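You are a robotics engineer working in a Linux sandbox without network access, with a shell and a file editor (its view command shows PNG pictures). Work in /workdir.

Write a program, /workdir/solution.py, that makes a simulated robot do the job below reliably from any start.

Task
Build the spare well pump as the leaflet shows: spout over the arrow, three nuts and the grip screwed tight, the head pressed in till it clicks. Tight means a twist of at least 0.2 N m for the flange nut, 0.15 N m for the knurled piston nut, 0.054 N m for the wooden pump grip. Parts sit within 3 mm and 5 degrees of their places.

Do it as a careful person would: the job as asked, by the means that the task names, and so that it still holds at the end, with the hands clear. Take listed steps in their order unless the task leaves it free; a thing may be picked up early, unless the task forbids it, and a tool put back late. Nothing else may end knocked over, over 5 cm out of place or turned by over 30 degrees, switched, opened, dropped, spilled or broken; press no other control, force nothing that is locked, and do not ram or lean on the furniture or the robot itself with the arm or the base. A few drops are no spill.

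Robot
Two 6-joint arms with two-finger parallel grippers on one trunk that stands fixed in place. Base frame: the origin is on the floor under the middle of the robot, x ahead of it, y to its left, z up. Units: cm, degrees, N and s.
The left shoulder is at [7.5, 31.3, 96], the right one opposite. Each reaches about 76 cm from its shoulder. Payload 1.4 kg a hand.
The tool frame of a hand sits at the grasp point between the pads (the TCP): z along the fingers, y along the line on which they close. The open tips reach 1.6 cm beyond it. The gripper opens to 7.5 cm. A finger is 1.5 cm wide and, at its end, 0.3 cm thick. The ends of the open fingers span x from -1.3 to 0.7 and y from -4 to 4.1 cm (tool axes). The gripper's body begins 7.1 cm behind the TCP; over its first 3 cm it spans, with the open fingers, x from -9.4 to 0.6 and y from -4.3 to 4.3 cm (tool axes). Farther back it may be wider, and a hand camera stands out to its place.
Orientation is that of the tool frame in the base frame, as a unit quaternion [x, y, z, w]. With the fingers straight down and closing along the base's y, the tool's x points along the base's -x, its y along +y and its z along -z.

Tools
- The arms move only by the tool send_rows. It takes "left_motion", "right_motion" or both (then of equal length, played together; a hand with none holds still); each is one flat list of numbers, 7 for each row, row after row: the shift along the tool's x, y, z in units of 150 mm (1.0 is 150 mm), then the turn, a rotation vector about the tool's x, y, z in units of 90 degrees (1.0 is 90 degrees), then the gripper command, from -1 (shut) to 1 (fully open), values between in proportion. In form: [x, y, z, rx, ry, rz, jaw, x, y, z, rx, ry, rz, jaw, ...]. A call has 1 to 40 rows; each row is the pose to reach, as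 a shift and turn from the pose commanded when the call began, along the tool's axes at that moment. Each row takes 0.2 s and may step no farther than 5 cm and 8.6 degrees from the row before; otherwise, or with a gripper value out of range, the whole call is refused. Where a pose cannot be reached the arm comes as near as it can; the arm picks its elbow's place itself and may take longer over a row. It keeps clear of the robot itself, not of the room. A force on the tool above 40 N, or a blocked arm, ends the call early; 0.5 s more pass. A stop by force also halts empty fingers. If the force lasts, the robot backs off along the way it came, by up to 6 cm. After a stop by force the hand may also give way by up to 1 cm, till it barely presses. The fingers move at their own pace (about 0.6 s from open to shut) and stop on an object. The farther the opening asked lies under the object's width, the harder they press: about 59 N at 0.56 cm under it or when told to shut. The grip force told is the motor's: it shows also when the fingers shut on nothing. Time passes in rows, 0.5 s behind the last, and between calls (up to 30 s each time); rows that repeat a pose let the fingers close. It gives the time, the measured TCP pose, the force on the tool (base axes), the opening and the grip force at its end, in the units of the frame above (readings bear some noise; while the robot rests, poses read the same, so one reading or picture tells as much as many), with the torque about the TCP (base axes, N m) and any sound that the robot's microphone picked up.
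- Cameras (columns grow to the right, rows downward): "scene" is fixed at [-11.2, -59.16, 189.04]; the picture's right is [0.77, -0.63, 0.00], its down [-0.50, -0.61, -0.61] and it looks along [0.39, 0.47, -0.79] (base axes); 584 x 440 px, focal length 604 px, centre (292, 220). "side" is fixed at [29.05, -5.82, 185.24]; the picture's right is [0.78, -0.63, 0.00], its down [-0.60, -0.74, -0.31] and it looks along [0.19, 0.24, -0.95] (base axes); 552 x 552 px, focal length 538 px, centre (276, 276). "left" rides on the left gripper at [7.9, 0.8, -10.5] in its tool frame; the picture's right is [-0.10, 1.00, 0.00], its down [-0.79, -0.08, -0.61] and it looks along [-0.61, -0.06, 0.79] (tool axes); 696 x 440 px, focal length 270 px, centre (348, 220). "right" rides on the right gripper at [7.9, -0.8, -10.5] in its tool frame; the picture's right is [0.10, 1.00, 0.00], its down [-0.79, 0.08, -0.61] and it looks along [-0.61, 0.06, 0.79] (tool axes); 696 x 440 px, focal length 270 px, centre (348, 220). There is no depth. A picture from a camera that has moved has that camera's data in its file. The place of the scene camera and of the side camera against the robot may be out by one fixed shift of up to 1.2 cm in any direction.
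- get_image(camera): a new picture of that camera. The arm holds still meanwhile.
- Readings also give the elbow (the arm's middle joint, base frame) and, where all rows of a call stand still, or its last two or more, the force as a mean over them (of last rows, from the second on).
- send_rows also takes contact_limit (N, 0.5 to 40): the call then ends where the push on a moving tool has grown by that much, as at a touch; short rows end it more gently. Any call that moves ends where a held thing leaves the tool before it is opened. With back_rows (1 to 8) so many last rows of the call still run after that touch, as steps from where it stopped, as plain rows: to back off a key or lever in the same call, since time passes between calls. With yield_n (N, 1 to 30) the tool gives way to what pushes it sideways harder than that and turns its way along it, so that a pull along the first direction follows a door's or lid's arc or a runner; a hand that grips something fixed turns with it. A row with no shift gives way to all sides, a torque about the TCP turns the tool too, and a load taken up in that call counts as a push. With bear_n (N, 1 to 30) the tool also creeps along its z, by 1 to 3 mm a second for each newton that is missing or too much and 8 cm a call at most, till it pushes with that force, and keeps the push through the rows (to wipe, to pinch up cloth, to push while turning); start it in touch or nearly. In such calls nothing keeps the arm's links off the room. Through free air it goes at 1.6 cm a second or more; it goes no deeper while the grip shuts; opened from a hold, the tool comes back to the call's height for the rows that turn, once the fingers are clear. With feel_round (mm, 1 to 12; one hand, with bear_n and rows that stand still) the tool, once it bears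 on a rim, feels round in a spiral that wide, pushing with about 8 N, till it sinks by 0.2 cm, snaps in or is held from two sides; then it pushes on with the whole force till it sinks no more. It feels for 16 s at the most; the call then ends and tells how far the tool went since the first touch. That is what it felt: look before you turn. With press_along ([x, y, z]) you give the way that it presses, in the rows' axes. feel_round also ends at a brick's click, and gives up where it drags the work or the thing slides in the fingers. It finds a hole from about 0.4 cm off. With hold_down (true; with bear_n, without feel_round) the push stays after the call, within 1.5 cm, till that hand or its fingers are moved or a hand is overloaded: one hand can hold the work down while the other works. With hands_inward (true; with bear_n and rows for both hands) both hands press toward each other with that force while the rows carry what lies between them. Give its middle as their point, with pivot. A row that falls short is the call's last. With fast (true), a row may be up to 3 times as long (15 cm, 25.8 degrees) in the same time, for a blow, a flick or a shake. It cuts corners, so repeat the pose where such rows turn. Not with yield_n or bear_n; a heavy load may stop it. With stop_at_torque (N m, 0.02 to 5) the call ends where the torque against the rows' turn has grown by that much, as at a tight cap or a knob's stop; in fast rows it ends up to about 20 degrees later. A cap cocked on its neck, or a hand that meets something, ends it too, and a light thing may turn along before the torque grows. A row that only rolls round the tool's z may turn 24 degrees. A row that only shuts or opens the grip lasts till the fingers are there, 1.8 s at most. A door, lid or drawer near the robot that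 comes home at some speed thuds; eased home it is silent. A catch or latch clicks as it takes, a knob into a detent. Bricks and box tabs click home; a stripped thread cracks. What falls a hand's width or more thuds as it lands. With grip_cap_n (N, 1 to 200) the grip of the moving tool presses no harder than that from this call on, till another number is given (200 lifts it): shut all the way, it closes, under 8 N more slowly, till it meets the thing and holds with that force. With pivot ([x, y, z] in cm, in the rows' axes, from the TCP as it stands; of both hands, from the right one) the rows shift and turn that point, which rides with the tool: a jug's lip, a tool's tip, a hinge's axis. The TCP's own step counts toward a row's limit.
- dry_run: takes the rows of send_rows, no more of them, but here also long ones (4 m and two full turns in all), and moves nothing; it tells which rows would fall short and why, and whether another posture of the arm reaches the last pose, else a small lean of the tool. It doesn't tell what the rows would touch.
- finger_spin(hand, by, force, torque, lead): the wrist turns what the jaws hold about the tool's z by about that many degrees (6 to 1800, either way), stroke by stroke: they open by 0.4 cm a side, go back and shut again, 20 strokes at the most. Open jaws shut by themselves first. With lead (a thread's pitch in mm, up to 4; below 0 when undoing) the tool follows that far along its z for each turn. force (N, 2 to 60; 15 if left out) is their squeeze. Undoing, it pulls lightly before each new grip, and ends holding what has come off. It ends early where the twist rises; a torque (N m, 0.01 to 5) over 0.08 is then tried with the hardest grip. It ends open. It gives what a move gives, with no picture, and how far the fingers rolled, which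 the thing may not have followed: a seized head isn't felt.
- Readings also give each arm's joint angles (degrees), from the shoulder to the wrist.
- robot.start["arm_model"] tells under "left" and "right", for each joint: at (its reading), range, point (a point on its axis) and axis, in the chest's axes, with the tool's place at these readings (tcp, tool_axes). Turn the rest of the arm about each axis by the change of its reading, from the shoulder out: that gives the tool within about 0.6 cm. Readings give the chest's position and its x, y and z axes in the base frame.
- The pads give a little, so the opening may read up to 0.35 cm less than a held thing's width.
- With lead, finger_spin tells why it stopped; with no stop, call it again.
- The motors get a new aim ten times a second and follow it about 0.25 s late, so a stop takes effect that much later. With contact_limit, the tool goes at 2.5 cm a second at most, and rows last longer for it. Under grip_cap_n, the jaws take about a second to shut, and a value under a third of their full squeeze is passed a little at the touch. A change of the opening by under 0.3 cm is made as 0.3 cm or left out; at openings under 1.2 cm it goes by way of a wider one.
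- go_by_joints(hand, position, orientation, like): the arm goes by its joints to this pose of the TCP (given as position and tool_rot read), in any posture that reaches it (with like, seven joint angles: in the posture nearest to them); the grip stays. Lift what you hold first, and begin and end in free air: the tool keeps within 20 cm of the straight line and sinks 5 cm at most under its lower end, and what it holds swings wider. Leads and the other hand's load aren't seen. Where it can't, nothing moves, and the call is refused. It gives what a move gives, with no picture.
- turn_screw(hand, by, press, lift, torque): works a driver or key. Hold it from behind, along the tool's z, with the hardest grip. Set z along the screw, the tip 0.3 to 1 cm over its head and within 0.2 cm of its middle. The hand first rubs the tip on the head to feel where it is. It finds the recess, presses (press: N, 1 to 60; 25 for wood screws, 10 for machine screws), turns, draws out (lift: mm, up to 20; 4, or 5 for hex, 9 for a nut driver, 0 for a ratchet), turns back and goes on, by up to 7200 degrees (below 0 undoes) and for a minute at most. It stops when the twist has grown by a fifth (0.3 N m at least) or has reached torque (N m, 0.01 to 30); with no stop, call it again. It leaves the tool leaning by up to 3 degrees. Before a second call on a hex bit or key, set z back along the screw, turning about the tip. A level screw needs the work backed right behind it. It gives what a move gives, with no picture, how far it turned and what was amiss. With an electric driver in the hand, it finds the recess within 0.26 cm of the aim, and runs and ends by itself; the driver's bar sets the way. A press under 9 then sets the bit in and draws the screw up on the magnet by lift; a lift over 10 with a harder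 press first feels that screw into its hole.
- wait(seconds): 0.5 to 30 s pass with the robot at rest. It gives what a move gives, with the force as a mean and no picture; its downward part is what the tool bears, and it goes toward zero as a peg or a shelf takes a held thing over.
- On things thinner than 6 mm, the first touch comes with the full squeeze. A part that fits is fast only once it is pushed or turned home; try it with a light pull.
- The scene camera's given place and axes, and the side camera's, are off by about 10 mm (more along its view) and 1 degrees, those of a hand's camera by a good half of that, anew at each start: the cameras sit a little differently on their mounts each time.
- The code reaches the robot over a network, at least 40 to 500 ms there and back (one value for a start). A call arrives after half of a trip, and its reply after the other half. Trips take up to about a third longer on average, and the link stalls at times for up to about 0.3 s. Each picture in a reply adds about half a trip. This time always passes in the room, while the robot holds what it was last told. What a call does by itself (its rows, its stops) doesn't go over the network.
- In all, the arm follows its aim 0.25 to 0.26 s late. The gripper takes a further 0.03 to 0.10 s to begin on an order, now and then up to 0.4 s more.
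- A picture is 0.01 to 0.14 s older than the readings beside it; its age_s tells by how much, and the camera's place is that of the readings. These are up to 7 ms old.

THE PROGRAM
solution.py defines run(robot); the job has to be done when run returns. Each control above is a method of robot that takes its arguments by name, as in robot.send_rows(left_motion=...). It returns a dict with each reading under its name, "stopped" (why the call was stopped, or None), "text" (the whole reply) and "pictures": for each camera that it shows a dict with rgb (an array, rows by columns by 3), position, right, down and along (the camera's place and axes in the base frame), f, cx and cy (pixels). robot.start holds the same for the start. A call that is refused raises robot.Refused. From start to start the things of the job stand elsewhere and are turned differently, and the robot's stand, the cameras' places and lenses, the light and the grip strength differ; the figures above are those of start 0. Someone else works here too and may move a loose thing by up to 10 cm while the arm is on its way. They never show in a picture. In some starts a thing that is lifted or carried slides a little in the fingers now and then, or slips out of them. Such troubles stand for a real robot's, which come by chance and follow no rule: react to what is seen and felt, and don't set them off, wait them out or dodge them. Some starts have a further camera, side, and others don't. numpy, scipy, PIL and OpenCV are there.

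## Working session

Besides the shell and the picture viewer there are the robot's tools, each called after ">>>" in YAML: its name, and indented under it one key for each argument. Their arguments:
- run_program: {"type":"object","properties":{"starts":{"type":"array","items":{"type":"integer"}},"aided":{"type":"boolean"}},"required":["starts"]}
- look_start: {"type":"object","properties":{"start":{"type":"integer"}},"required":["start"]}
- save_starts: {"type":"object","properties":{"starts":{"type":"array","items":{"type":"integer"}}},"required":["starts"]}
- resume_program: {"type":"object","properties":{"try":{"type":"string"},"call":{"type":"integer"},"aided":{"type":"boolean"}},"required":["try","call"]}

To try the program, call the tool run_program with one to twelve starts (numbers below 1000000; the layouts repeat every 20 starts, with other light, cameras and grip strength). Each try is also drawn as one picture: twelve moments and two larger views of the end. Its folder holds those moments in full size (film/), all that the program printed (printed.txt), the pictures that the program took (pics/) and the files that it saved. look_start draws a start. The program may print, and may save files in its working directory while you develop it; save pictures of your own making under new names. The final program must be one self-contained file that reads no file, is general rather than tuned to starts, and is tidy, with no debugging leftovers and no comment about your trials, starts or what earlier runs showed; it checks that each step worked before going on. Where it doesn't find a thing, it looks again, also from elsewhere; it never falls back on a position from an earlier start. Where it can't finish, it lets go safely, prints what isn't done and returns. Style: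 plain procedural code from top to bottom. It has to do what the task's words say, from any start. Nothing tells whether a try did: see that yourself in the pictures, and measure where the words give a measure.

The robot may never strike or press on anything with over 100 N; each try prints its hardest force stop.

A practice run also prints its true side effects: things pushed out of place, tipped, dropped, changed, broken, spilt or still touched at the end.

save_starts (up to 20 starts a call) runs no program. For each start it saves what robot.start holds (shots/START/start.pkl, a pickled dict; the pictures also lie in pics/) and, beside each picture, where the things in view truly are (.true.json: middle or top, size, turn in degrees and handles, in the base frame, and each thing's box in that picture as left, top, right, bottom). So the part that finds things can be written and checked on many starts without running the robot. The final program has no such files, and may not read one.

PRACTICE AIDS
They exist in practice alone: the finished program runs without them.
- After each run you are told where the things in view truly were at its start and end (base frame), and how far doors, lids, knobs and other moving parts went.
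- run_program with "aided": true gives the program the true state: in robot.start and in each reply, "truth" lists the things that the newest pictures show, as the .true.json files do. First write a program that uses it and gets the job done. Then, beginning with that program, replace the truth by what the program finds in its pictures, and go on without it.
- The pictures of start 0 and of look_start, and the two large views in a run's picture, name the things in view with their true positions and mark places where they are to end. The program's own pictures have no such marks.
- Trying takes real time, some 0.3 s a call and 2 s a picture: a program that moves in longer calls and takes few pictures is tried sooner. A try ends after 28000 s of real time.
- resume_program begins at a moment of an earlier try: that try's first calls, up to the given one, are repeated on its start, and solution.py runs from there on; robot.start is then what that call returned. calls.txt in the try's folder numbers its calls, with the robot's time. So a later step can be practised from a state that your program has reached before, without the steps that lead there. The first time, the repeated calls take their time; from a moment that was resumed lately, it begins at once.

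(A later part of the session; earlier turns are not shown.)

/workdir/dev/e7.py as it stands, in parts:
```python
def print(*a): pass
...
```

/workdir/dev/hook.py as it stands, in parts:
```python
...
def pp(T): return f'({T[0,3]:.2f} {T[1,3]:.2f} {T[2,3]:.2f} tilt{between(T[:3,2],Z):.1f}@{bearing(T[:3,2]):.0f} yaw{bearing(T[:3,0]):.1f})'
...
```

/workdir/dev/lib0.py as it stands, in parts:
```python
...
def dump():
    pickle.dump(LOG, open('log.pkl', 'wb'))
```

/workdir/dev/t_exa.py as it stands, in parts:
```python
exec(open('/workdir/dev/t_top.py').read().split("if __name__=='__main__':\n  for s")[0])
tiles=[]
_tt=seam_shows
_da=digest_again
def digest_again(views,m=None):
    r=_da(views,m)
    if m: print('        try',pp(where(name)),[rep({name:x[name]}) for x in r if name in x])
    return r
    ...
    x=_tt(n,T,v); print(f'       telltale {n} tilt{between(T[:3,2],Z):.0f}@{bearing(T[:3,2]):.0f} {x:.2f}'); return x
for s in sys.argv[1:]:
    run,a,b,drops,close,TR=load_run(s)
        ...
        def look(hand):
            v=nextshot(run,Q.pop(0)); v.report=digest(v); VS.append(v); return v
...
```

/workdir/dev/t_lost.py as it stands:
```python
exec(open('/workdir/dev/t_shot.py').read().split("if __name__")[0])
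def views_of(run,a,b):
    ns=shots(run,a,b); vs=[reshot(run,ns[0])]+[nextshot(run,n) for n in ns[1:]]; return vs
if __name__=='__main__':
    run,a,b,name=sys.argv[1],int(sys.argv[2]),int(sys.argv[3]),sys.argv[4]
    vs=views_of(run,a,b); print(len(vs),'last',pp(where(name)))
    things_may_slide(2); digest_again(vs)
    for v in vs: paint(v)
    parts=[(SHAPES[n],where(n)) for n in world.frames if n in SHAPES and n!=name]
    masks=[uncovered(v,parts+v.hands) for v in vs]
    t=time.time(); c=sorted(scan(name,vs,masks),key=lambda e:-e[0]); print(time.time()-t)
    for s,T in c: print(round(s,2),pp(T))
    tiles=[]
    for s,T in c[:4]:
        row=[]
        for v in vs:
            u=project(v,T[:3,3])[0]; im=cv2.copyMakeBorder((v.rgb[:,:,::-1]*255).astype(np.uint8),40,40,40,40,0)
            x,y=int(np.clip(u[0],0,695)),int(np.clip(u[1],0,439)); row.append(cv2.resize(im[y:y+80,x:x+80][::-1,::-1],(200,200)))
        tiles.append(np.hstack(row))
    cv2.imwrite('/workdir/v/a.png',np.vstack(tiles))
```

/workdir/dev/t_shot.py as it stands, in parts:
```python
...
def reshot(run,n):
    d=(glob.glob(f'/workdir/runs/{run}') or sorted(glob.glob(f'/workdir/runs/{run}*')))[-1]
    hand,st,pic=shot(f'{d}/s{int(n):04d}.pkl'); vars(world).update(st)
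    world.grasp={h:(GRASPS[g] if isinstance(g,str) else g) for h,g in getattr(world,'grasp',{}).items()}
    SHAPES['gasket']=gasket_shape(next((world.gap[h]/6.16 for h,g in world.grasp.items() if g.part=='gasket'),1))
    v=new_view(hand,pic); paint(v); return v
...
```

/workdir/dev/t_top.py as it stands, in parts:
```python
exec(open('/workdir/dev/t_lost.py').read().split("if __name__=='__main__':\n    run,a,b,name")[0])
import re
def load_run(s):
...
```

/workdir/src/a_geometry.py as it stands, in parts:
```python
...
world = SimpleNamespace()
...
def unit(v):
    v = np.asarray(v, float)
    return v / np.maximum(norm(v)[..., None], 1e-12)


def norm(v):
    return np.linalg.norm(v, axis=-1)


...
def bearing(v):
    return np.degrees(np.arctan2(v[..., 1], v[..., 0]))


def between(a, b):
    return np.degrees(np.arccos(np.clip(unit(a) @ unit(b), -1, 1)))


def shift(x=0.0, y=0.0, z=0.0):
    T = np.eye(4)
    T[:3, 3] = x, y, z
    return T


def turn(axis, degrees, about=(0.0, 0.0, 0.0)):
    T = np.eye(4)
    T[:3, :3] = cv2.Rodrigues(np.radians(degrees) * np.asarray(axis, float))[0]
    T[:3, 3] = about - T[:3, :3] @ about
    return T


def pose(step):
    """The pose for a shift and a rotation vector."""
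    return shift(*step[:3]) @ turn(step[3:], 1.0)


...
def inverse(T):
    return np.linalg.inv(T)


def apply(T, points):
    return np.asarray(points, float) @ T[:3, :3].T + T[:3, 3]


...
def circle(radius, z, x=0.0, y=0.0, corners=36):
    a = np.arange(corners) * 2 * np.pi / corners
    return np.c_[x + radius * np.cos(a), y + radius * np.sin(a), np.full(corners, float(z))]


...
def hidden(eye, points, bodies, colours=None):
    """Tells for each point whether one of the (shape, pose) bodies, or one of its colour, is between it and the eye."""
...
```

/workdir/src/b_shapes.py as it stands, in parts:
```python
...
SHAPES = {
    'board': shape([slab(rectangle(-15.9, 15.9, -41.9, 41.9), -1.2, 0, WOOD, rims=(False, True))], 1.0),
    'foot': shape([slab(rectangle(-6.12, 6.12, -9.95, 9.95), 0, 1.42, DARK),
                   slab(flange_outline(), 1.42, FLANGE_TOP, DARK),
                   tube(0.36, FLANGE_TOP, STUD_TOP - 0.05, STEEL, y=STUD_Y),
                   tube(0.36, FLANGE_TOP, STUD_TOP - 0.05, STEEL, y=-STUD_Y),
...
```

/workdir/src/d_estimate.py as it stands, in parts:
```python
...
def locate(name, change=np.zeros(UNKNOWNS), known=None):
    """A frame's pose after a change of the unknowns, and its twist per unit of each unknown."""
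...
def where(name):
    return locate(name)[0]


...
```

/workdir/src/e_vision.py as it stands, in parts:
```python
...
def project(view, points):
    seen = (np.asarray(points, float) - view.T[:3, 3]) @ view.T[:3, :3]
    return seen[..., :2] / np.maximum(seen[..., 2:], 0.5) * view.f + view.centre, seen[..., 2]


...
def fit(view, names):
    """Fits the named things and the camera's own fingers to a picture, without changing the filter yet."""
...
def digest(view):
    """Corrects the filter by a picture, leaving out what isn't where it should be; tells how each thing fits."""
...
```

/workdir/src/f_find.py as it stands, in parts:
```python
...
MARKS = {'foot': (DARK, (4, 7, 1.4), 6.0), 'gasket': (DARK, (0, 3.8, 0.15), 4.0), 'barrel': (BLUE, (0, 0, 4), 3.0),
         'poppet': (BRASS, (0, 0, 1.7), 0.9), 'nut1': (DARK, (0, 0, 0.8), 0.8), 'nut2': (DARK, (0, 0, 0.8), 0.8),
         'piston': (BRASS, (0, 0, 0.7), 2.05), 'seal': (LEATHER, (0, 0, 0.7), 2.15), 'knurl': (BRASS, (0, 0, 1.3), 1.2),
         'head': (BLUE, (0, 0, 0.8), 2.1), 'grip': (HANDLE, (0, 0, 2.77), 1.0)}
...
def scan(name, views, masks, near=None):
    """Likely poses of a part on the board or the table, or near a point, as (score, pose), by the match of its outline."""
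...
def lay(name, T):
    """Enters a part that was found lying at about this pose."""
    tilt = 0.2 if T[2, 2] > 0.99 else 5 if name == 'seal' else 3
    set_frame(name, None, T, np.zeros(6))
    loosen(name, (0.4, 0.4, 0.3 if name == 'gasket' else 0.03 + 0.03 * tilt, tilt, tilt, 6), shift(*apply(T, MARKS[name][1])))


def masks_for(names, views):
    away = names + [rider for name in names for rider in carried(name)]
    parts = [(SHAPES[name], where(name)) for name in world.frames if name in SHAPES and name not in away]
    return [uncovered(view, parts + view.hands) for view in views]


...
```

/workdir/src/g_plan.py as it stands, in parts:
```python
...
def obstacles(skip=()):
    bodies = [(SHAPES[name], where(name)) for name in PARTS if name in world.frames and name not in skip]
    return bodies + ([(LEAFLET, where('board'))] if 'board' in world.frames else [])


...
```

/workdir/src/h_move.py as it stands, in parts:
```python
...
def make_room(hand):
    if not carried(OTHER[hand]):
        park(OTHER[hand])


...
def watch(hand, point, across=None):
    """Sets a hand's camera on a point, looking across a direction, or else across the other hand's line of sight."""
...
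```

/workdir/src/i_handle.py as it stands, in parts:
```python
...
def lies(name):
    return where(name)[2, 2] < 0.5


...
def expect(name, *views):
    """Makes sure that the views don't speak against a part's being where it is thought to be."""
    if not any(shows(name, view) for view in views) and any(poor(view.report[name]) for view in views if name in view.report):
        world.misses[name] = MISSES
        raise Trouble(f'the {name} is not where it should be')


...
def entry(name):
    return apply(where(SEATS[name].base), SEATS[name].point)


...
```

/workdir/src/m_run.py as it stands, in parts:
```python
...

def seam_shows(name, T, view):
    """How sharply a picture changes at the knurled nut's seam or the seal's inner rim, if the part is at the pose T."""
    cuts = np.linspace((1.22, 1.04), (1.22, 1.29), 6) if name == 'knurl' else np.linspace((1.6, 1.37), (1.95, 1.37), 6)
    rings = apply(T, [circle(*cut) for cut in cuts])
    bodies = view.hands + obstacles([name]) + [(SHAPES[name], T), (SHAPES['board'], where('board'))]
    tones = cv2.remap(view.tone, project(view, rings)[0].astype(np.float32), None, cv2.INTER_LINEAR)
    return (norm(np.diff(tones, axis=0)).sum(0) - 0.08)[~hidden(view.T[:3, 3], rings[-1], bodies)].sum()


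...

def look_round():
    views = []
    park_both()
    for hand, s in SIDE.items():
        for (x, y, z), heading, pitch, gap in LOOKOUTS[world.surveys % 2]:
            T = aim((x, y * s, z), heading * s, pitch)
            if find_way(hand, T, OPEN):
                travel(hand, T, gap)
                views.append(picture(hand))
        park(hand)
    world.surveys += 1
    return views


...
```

View /workdir/v/a.png

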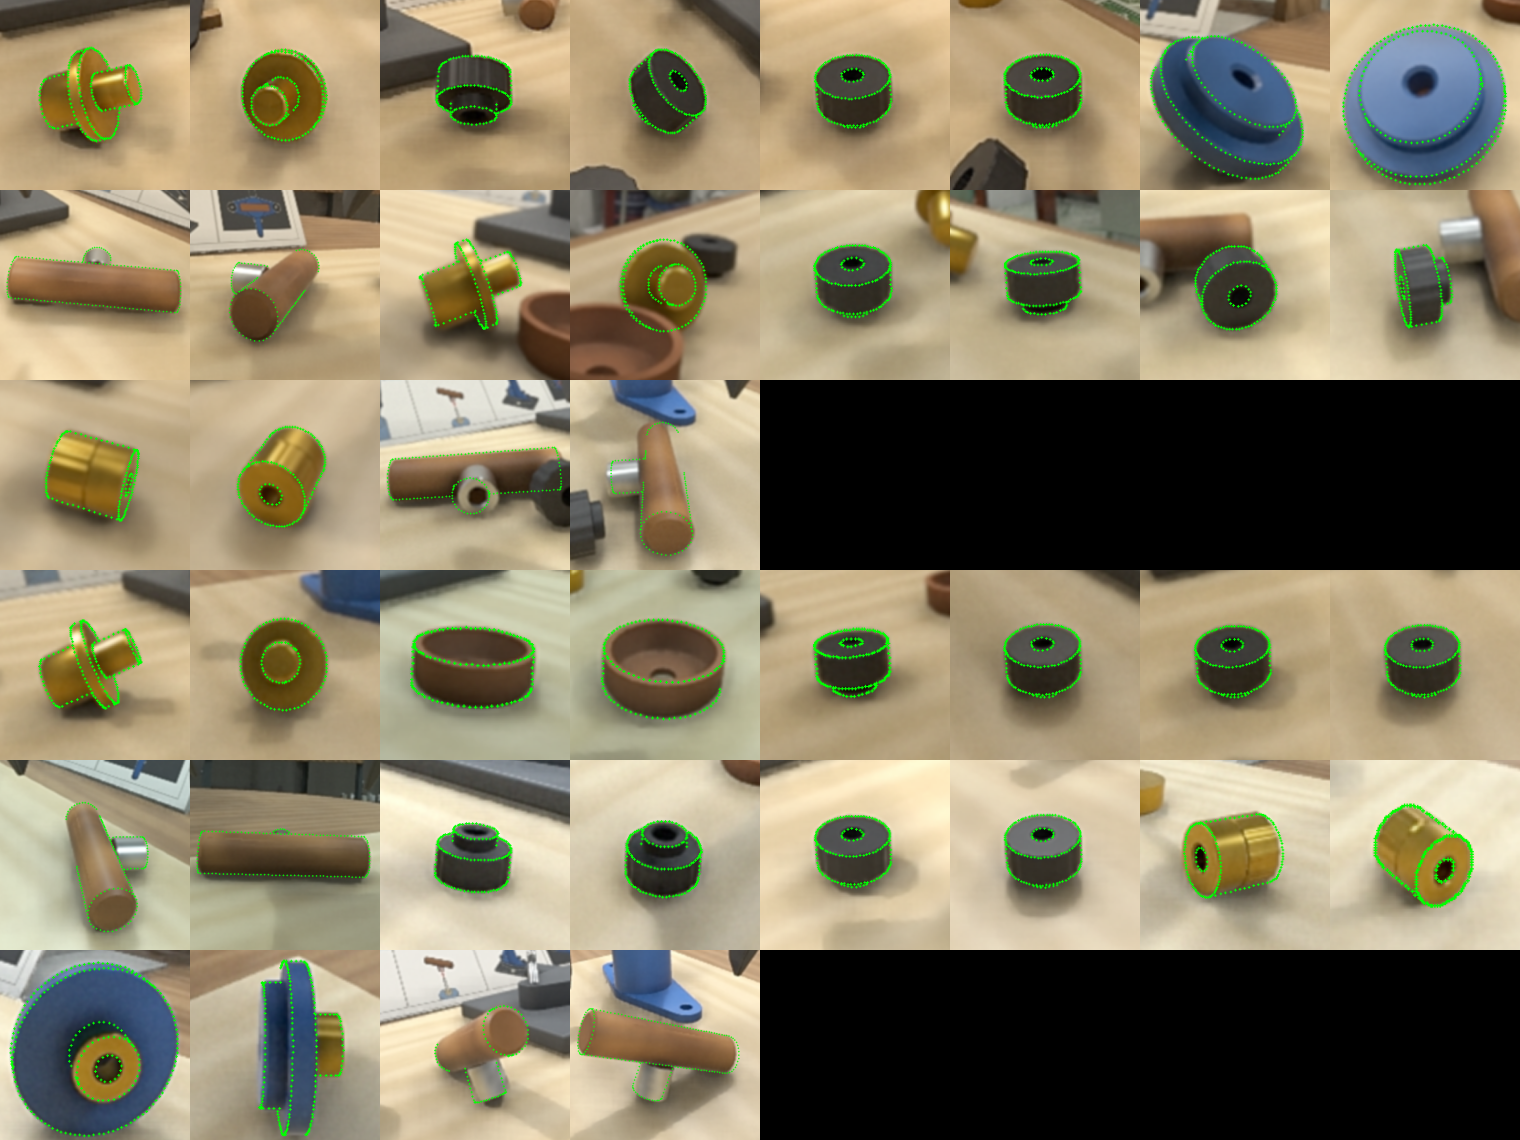

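```bash
cd /workdir/dev; PYTHONPATH=.:$PYTHONPATH python - <<'E'
s=open('/workdir/src/m_run.py').read()
a=s.index('def seam_shows'); b=s.index('def look_round')
s=s[:a]+'''def fit_alone(name, view):
    """How a part fits one picture, and in which pose."""
    change, _, report = fit(view, [name])
    return report.get(name, SimpleNamespace(size=0, met=0)), locate(name, change)[0]


def turned_over(name, T):
    return T @ turn(Y, 180, SHAPES[name].solids[0].middle)


def seam_shows(name, view):
    """How much better a picture shows the knurled nut's seam or the seal's inner rim in its place than turned over."""
    cuts = np.linspace((1.22, 1.04), (1.22, 1.29), 6) if name == 'knurl' else np.linspace((1.6, 1.37), (1.95, 1.37), 6)
    T, scores = fit_alone(name, view)[1], []
    for way in (T, turned_over(name, T)):
        rings = apply(way, [circle(*cut) for cut in cuts])
        bodies = view.hands + obstacles([name]) + [(SHAPES[name], T), (SHAPES['board'], where('board'))]
        tones = cv2.remap(view.tone, project(view, rings)[0].astype(np.float32), None, cv2.INTER_LINEAR)
        scores.append((norm(np.diff(tones, axis=0)).sum(0) - 0.08)[~hidden(view.T[:3, 3], rings[-1], bodies)].sum())
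    return scores[0] - scores[1]


def how_it_lies(name, views):
    """The pose, near the present one, in which a part's outline and edges fit the views best."""
    found = scan(name, views, masks_for([name], views), apply(where(name), MARKS[name][1]))
    tried, best = [], (0, where(name))
    for score, T in sorted(found, key=lambda entry: -entry[0]):
        if score > 0.25 and len(tried) < 10 and all(np.abs(T - other)[:3, 2:].max() > 0.25 for other in tried):
            tried.append(T)
            lay(name, T)
            fits = digest_again(views, partial(fit_alone, name))
            score = 0.5 * score + sum(v.met * v.size for v, _ in fits) / (50 + sum(v.size for v, _ in fits))
            if score > best[0]:
                best = score, max(fits, key=lambda entry: entry[0].met * entry[0].size)[1]
    return best[1]


def examine(name):
    """Looks closely from two sides at a part that has fallen or was let go at a slant, to tell how it lies."""
    middle, views, across = apply(where(name), MARKS[name][1]), [], None
    hand = 'left' if middle[1] > 0 else 'right'
    world.doubtful.discard(name)
    world.covered.add(name)
    make_room(hand)
    for _ in range(2):
        watch(hand, middle, across)
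        views.append(look(hand))
        across = unit((middle - views[0].T[:3, 3]) * (1, 1, 0))
    world.covered.discard(name)
    lay(name, how_it_lies(name, views))
    if name in ('knurl', 'seal') and sum(digest_again(views, partial(seam_shows, name))) + 0.6 * where(name)[2, 2] < 0:
        lay(name, turned_over(name, where(name)))
    for view, report in zip(views, digest_again(views)):
        view.report = report
    expect(name, *views)


'''+s[b:]
open('/workdir/src/m_run.py','w').write(s)
s=open('t_exa.py').read()
a=s.index('_tt='); b=s.index('for s in sys.argv')
s=s[:a]+'''_tt=seam_shows
def seam_shows(n,v):
    x=_tt(n,v); print(f'       seam {n} {pp(where(n))} {x:.2f}'); return x
'''+s[b:]
open('t_exa.py','w').write(s)
E
(OMP_NUM_THREADS=1 python t_exa.py 6 12 > ../v/t1.txt 2>&1 &  OMP_NUM_THREADS=1 python t_exa.py 11 18 > ../v/t2.txt 2>&1; wait); cat ../v/t1.txt ../v/t2.txt | cut -c1-150
```

```text
6 poppet ok (44.46 24.73 74.02 tilt67.4@-130 yaw-126.6) truth tilt 68 ['poppet:317/0.95/0.99', 'poppet:309/0.98/0.95'] 2s
6 nut1 ok (43.86 8.66 73.73 tilt44.4@-41 yaw-48.2) truth tilt 45 ['nut1:203/0.98/0.46', 'nut1:227/1.00/0.97'] 2s
6 nut2 ok (40.15 5.11 73.24 tilt0.1@-4 yaw0.5) truth tilt 0 ['nut2:227/1.00/0.94', 'nut2:212/1.00/0.91'] 2s
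6 head ok (50.38 -29.28 76.02 tilt147.1@77 yaw-103.2) truth tilt 148 ['head:419/0.97/0.85', 'head:554/0.95/0.79'] 3s
6 grip ok (57.10 -3.43 74.08 tilt86.1@-138 yaw-147.4) truth tilt 86 ['grip:405/0.97/0.56', 'grip:293/0.95/0.40'] 3s
12 poppet ok (38.00 -1.21 74.18 tilt69.6@-42 yaw-44.2) truth tilt 68 ['poppet:281/0.89/0.79', 'poppet:231/0.83/0.90'] 2s
12 nut1 ok (37.83 3.90 73.23 tilt0.1@38 yaw0.8) truth tilt 0 ['nut1:216/1.00/0.95', 'nut1:221/0.98/0.73'] 2s
12 nut1 ok (43.20 14.93 74.50 tilt90.5@169 yaw35.0) truth tilt 90 ['nut1:212/0.99/0.94', 'nut1:218/0.95/0.85'] 3s
       seam knurl (40.05 -20.10 74.34 tilt88.7@94 yaw91.2) 0.22
       seam knurl (40.05 -20.10 74.34 tilt88.7@94 yaw91.2) 0.20
12 knurl ok (40.15 -20.17 74.31 tilt87.3@95 yaw106.1) truth tilt 90 ['knurl:215/0.96/0.97', 'knurl:253/0.95/0.98'] 3s
12 grip ok (44.61 18.07 74.08 tilt84.9@-24 yaw-27.9) truth tilt 86 ['grip:399/0.79/0.42', 'grip:380/0.94/0.59'] 3s
11 poppet ok (47.93 32.41 74.06 tilt68.1@-117 yaw-121.7) truth tilt 68 ['poppet:289/0.93/0.88', 'poppet:223/1.00/0.99'] 3s
       seam seal (46.59 -6.37 74.64 tilt176.5@-54 yaw-179.5) -6.87
       seam seal (46.59 -6.37 74.64 tilt176.5@-54 yaw-179.5) -5.53
11 seal ok (46.79 -6.47 73.28 tilt3.5@124 yaw-0.4) truth tilt 0 ['seal:207/0.85/0.63', 'seal:242/0.99/0.78'] 3s
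11 nut2 ok (43.53 2.55 73.22 tilt0.0@31 yaw1.8) truth tilt 0 ['nut2:184/0.98/0.74', 'nut2:225/0.99/0.87'] 2s
11 nut1 ok (41.07 21.70 73.18 tilt0.0@71 yaw-0.2) truth tilt 0 ['nut1:220/0.96/0.90', 'nut1:227/1.00/0.92'] 3s
11 grip ok (64.14 -14.57 74.08 tilt86.5@149 yaw159.2) truth tilt 86 ['grip:324/0.95/0.76', 'grip:347/0.97/0.55'] 2s
18 nut1 ok (43.02 -11.71 74.81 tilt179.1@171 yaw178.0) truth tilt 180 ['nut1:214/1.00/0.93', 'nut1:215/0.99/0.88'] 2s
18 nut2 ok (41.59 5.88 73.20 tilt0.2@41 yaw1.6) truth tilt 0 ['nut2:219/1.00/0.97', 'nut2:235/1.00/0.95'] 3s
       seam knurl (47.89 -31.28 74.30 tilt90.2@-29 yaw-137.9) 2.26
       seam knurl (47.89 -31.28 74.30 tilt90.2@-29 yaw-137.9) 1.01
18 knurl ok (47.75 -31.28 74.40 tilt90.1@-30 yaw-150.5) truth tilt 90 ['knurl:231/1.00/0.99', 'knurl:173/1.00/0.99'] 2s
18 head ok (59.14 -35.67 76.07 tilt90.0@-131 yaw138.7) truth tilt 90 ['head:581/0.96/0.88', 'head:311/0.93/0.81'] 3s
18 grip ok (50.35 12.74 73.54 tilt27.1@10 yaw81.9) truth tilt 28 ['grip:189/0.92/0.67', 'grip:410/0.85/0.58'] 3s
```

```bash
cd /workdir/dev; grep -A8 "face_knurl" ../runs/05[38]_start{2,15,102}/log.txt 2>/dev/null | grep -E " look " | cut -c1-110; grep -A9 "reach .* knurl" ../runs/05[478]_start*/log.txt | grep " look " | cut -c1-60 | head -30
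```

```text
../runs/053_start2/log.txt-#22 look r dT[ 0.05 -0.07 -0.07  0.03  0.18 -0.01] boar:531/100 head:558/95 foot:23
../runs/053_start15/log.txt-#22 look l dT[-0.13  0.03  0.12  0.11 -0.22 -0.13] boar:470/100 foot:487/94 barr:4
../runs/053_start15/log.txt-#149 look l dT[-0.01 -0.04 -0.03 -0.03 -0.09 -0.37] boar:459/100 foot:514/93 barr:
../runs/058_start102/log.txt-#22 look r dT[ 0.02 -0.15 -0.02  0.1   0.17  0.  ] boar:521/95 head:560/100 foot:
../runs/058_start102/log.txt-#140 look r dT[-0.   -0.04 -0.05 -0.09 -0.06 -0.22] boar:885/100 barr:145/91 head
../runs/058_start102/log.txt-#343 look r dT[ 0.06 -0.01 -0.02 -0.02  0.09 -0.15] boar:910/100 barr:329/94 foot
../runs/058_start102/log.txt-#401 look r dT[ 0.01 -0.01 -0.01 -0.04  0.   -0.09] boar:871/100 barr:336/91 head
../runs/058_start102/log.txt-#422 look r dT[-0.01  0.02 -0.01 -0.12 -0.03 -0.21] boar:880/100 barr:335/94 head
../runs/058_start102/log.txt-#443 look r dT[-0.01 -0.06 -0.    0.1  -0.03 -0.14] boar:893/100 barr:360/94 head
../runs/054_start100/log.txt-#48 look l dT[-0.07  0.21  0.05
../runs/054_start100/log.txt-#50 look l dT[-0.02 -0.09 -0.01
../runs/054_start103/log.txt-#519 look r dT[-0.04  0.03 -0.0
../runs/054_start103/log.txt-#521 look r dT[ 0.02 -0.03  0.0
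../runs/054_start106/log.txt-#621 look l dT[ 0.17 -0.   -0.0
../runs/054_start106/log.txt-#623 look l dT[ 0.05  0.1  -0.0
../runs/057_start107/log.txt-#496 look l dT[-0.    0.04  0.0
../runs/057_start107/log.txt-#498 look l dT[-0.11  0.03  0.0
../runs/057_start110/log.txt-#57 look r dT[-0.17 -0.   -0.07
../runs/057_start110/log.txt-#59 look r dT[-0.05  0.02 -0.01
../runs/058_start102/log.txt-#44 look r dT[-0.03 -0.08 -0.  
../runs/058_start102/log.txt-#46 look r dT[-0.02 -0.01 -0.03
../runs/058_start109/log.txt-#22 look l dT[ 0.46  0.53 -0.14
../runs/058_start109/log.txt-#24 look l dT[ 0.15 -0.03 -0.01
../runs/058_start109/log.txt-#437 look r dT[ 0.02 -0.01 -0.0
../runs/058_start109/log.txt-#439 look r dT[-0.03 -0.02  0.0
../runs/058_start109/log.txt-#472 look r dT[-0.01 -0.   -0.0
../runs/058_start109/log.txt-#474 look r dT[-0.02 -0.04 -0.0
../runs/058_start112/log.txt-#452 look r dT[-0.1  -0.08  0.0
../runs/058_start112/log.txt-#454 look r dT[ 0.02  0.03 -0. 
../runs/058_start116/log.txt-#597 look r dT[-0.03  0.12 -0.0
../runs/058_start116/log.txt-#599 look r dT[-0.01  0.04 -0.0
```

```bash
cd /workdir/dev; cat > t_seam.py <<'E'
exec(open('/workdir/dev/t_top.py').read().split("if __name__=='__main__':\n  for s")[0])
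K=[('053_start2',22),('053_start15',22),('053_start15',149),('058_start102',22),('058_start102',140),('058_start102',343),('058_start102',443),('054_start100',48),('054_start103',519),('054_start106',621),('057_start107',496),('057_start110',57),('058_start102',44),('058_start109',22),('058_start109',437),('058_start109',472),('058_start112',452),('058_start116',597)]
EX={('059_start12',192):(40.15,-20.17,74.35,95),('059_start12',194):(40.15,-20.17,74.35,95),('059_start18',189):(47.75,-31.28,74.4,-30),('059_start18',191):(47.75,-31.28,74.4,-30)}
tiles=[];OUT=[]
for run,n in K+list(EX):
    v=reshot(run,n); world.seen={}
    if (run,n) in EX:
        digest(v); e=EX[run,n]; lay('knurl',shift(*e[:3])@turn(Z,e[3])@turn(Y,90))
    else: digest(v); lay('knurl',where('knurl'))
    ver,T=fit_alone('knurl',v); s=seam_shows('knurl',v)
    eye=apply(inverse(T),v.T[:3,3]); a=np.radians(bearing(eye)+np.linspace(-65,65,40)); zs=np.linspace(0,2.58,53)
    P=np.array([[(1.2*np.cos(x),1.2*np.sin(x),z) for x in a] for z in zs])
    tones=cv2.remap(v.tone,project(v,apply(T,P))[0].astype(np.float32),None,cv2.INTER_LINEAR)
    OUT.append((run,n,tones,norm(eye),between(eye-1.3*Z,Z)))
    t=cv2.resize((tones[::-1,:,::-1]**2*255*1.3).clip(0,255).astype(np.uint8),(180,240),interpolation=cv2.INTER_CUBIC); cv2.putText(t,f'{n} {s:.1f} {OUT[-1][4]:.0f}',(3,14),0,0.5,(0,0,255)); cv2.line(t,(0,120),(8,120),(255,0,0)); tiles.append(t)
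    print(run,n,pp(T),f'{ver.met:.2f} seam {s:.2f} dist {norm(eye):.0f}')
pickle.dump(OUT,open('/workdir/v/seam.pkl','wb'))
tiles+=[0*tiles[0]]*(-len(tiles)%8)
cv2.imwrite('/workdir/v/a.png',np.vstack([np.hstack(tiles[i:i+8]) for i in range(0,len(tiles),8)]))
E
python t_seam.py
```

```text
053_start2 22 (36.94 -14.35 73.27 tilt90.8@7 yaw-132.5) 0.93 seam -1.62 dist 20
053_start15 22 (41.54 31.46 73.22 tilt89.5@1 yaw-24.8) 0.99 seam -1.64 dist 21
053_start15 149 (44.06 31.22 73.22 tilt90.1@-178 yaw-79.7) 0.98 seam 1.40 dist 22
058_start102 22 (37.00 -14.57 73.28 tilt91.1@7 yaw-178.0) 0.99 seam -1.87 dist 19
058_start102 140 (44.53 -10.95 74.43 tilt90.1@-76 yaw23.4) 0.93 seam 3.23 dist 20
058_start102 343 (44.38 -11.01 74.42 tilt89.5@-78 yaw-10.7) 0.98 seam 3.60 dist 20
058_start102 443 (44.30 -10.88 74.41 tilt89.7@-76 yaw9.2) 0.94 seam 4.21 dist 20
054_start100 48 (46.51 12.04 73.25 tilt0.1@-171 yaw2.0) 0.97 seam 4.85 dist 18
054_start103 519 (46.75 -18.83 73.23 tilt0.1@70 yaw-4.0) 0.95 seam 3.85 dist 18
054_start106 621 (37.88 -12.67 73.31 tilt0.4@0 yaw-1.0) 0.97 seam 4.83 dist 18
057_start107 496 (53.75 34.15 73.21 tilt0.2@-90 yaw-3.9) 0.96 seam 4.53 dist 17
057_start110 57 (61.19 -6.19 73.17 tilt0.2@-140 yaw-3.1) 0.97 seam 5.19 dist 16
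058_start102 44 (39.58 -14.30 73.20 tilt89.8@-174 yaw-124.4) 1.00 seam 2.32 dist 20
058_start109 22 (28.26 -15.53 72.05 tilt0.0@146 yaw1.7) 1.00 seam 3.78 dist 19
058_start109 437 (46.21 -17.53 73.19 tilt0.1@-53 yaw98.3) 0.94 seam 2.39 dist 18
058_start109 472 (47.48 -8.77 73.21 tilt0.2@-135 yaw-1.1) 0.96 seam 1.27 dist 18
058_start112 452 (33.10 -29.81 73.29 tilt0.6@19 yaw1.3) 0.96 seam 3.99 dist 18
058_start116 597 (50.14 -15.62 73.25 tilt0.3@78 yaw0.4) 0.93 seam -0.06 dist 17
059_start12 192 (40.22 -20.13 74.26 tilt87.3@95 yaw98.6) 0.97 seam 0.36 dist 18
059_start12 194 (40.12 -20.20 74.30 tilt88.8@94 yaw87.5) 0.98 seam 0.21 dist 19
059_start18 189 (47.92 -31.23 74.33 tilt90.3@-29 yaw-150.8) 1.00 seam 2.33 dist 18
059_start18 191 (47.80 -31.34 74.34 tilt90.2@-32 yaw71.9) 1.00 seam 1.15 dist 27
```

View /workdir/v/a.png

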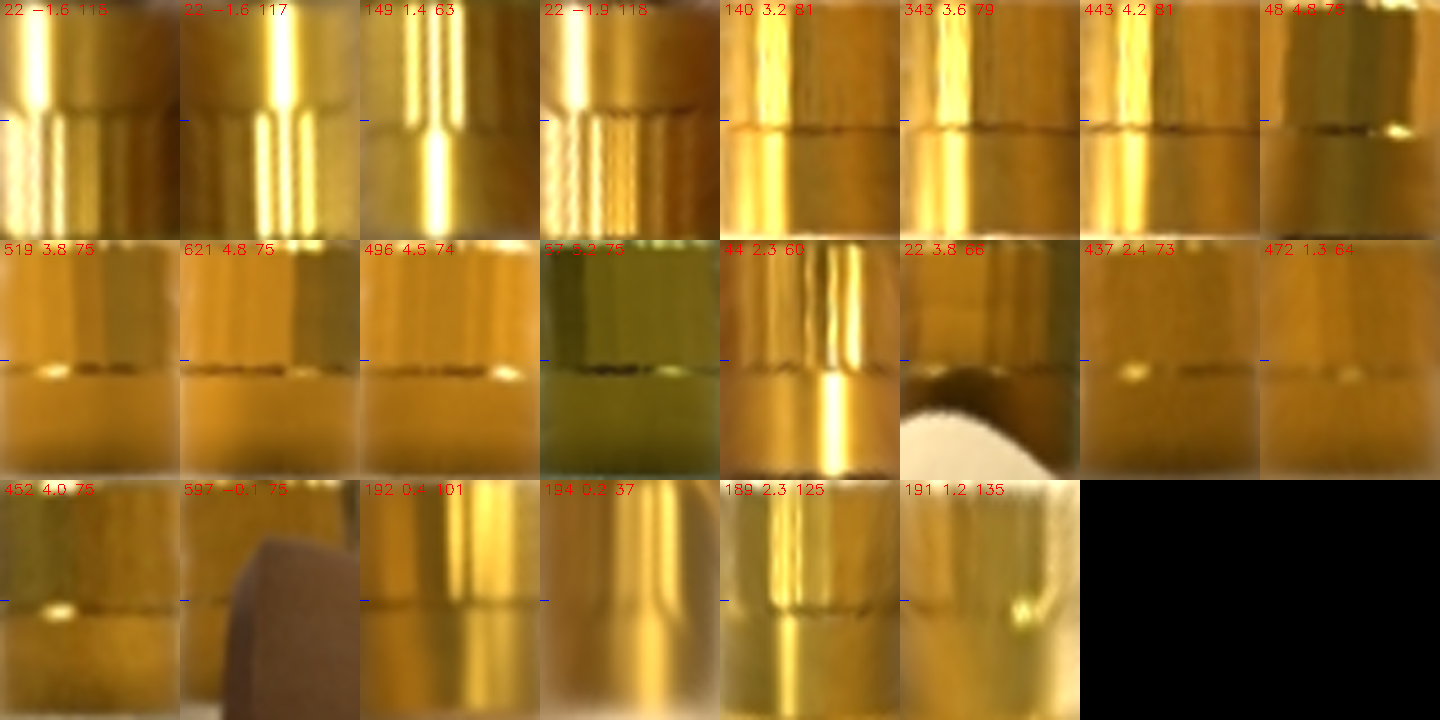

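```bash
cd /workdir; wc -l src/*.py; cat mk.sh; ls dev; ls v | head -50
```

```text
   185 src/a_geometry.py
    78 src/b_shapes.py
    66 src/c_arm.py
   131 src/d_estimate.py
   278 src/e_vision.py
   252 src/f_find.py
   107 src/g_plan.py
   174 src/h_move.py
   574 src/i_handle.py
   138 src/j_screw.py
   138 src/k_foot.py
   234 src/l_steps.py
   216 src/m_run.py
  2571 total
#!/bin/bash
cd /workdir; cat src/[a-z]*.py dev/hook.py dev/$1.py > solution.py; python -m py_compile solution.py
armerr.py
armerr2.py
boot.pkl
boot.py
colours.npy
colours.py
dims.pkl
dims.py
e1.py
e2.py
e3.py
e4.py
e5.py
e6.py
e7.py
ed.py
en.py
fitcol.py
fitdims.py
fitfinger.py
geo.py
hook.py
kin.py
lay.py
lens.pkl
lib0.py
mall.sh
mock.py
mont.py
off.py
sfm.py
t_arms.py
t_body.py
t_cls.py
t_crop.py
t_edge.py
t_ent.py
t_err.py
t_exa.py
t_f12.py
t_find.py
t_it.py
t_k.py
t_kn.py
t_kn2.py
t_kn3.py
t_lens.py
t_lost.py
t_m1.py
t_m2.py
t_mv.py
t_pal.py
t_q.py
t_res.py
t_s2.py
t_seam.py
t_seq.py
t_shot.py
t_stiff.py
t_stroke.py
t_top.py
t_w.py
t_z.py
tw.py
x1.py
x2.py
x3.py
x4.py
x5.py
x6.py
x7.py
x8.py
x9.py
a.png
a0.png
a1.png
a2.png
a3.png
b.png
b0.png
b1.png
b10.png
b11.png
b12.png
b13.png
b14.png
b15.png
b16.png
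b17.png
b2.png
b3.png
b4.png
b5.png
b6.png
b7.png
b8.png
b9.png
e1.txt
e11.png
e2.txt
e6.png
scene0.png
scene1.png
scene2.png
scene3.png
seam.pkl
side0.png
side1.png
side2.png
side3.png
src_old_1
src_old_10
src_old_2
src_old_3
src_old_4
src_old_5
src_old_6
src_old_7
src_old_8
src_old_9
t1.txt
t2.txt
```

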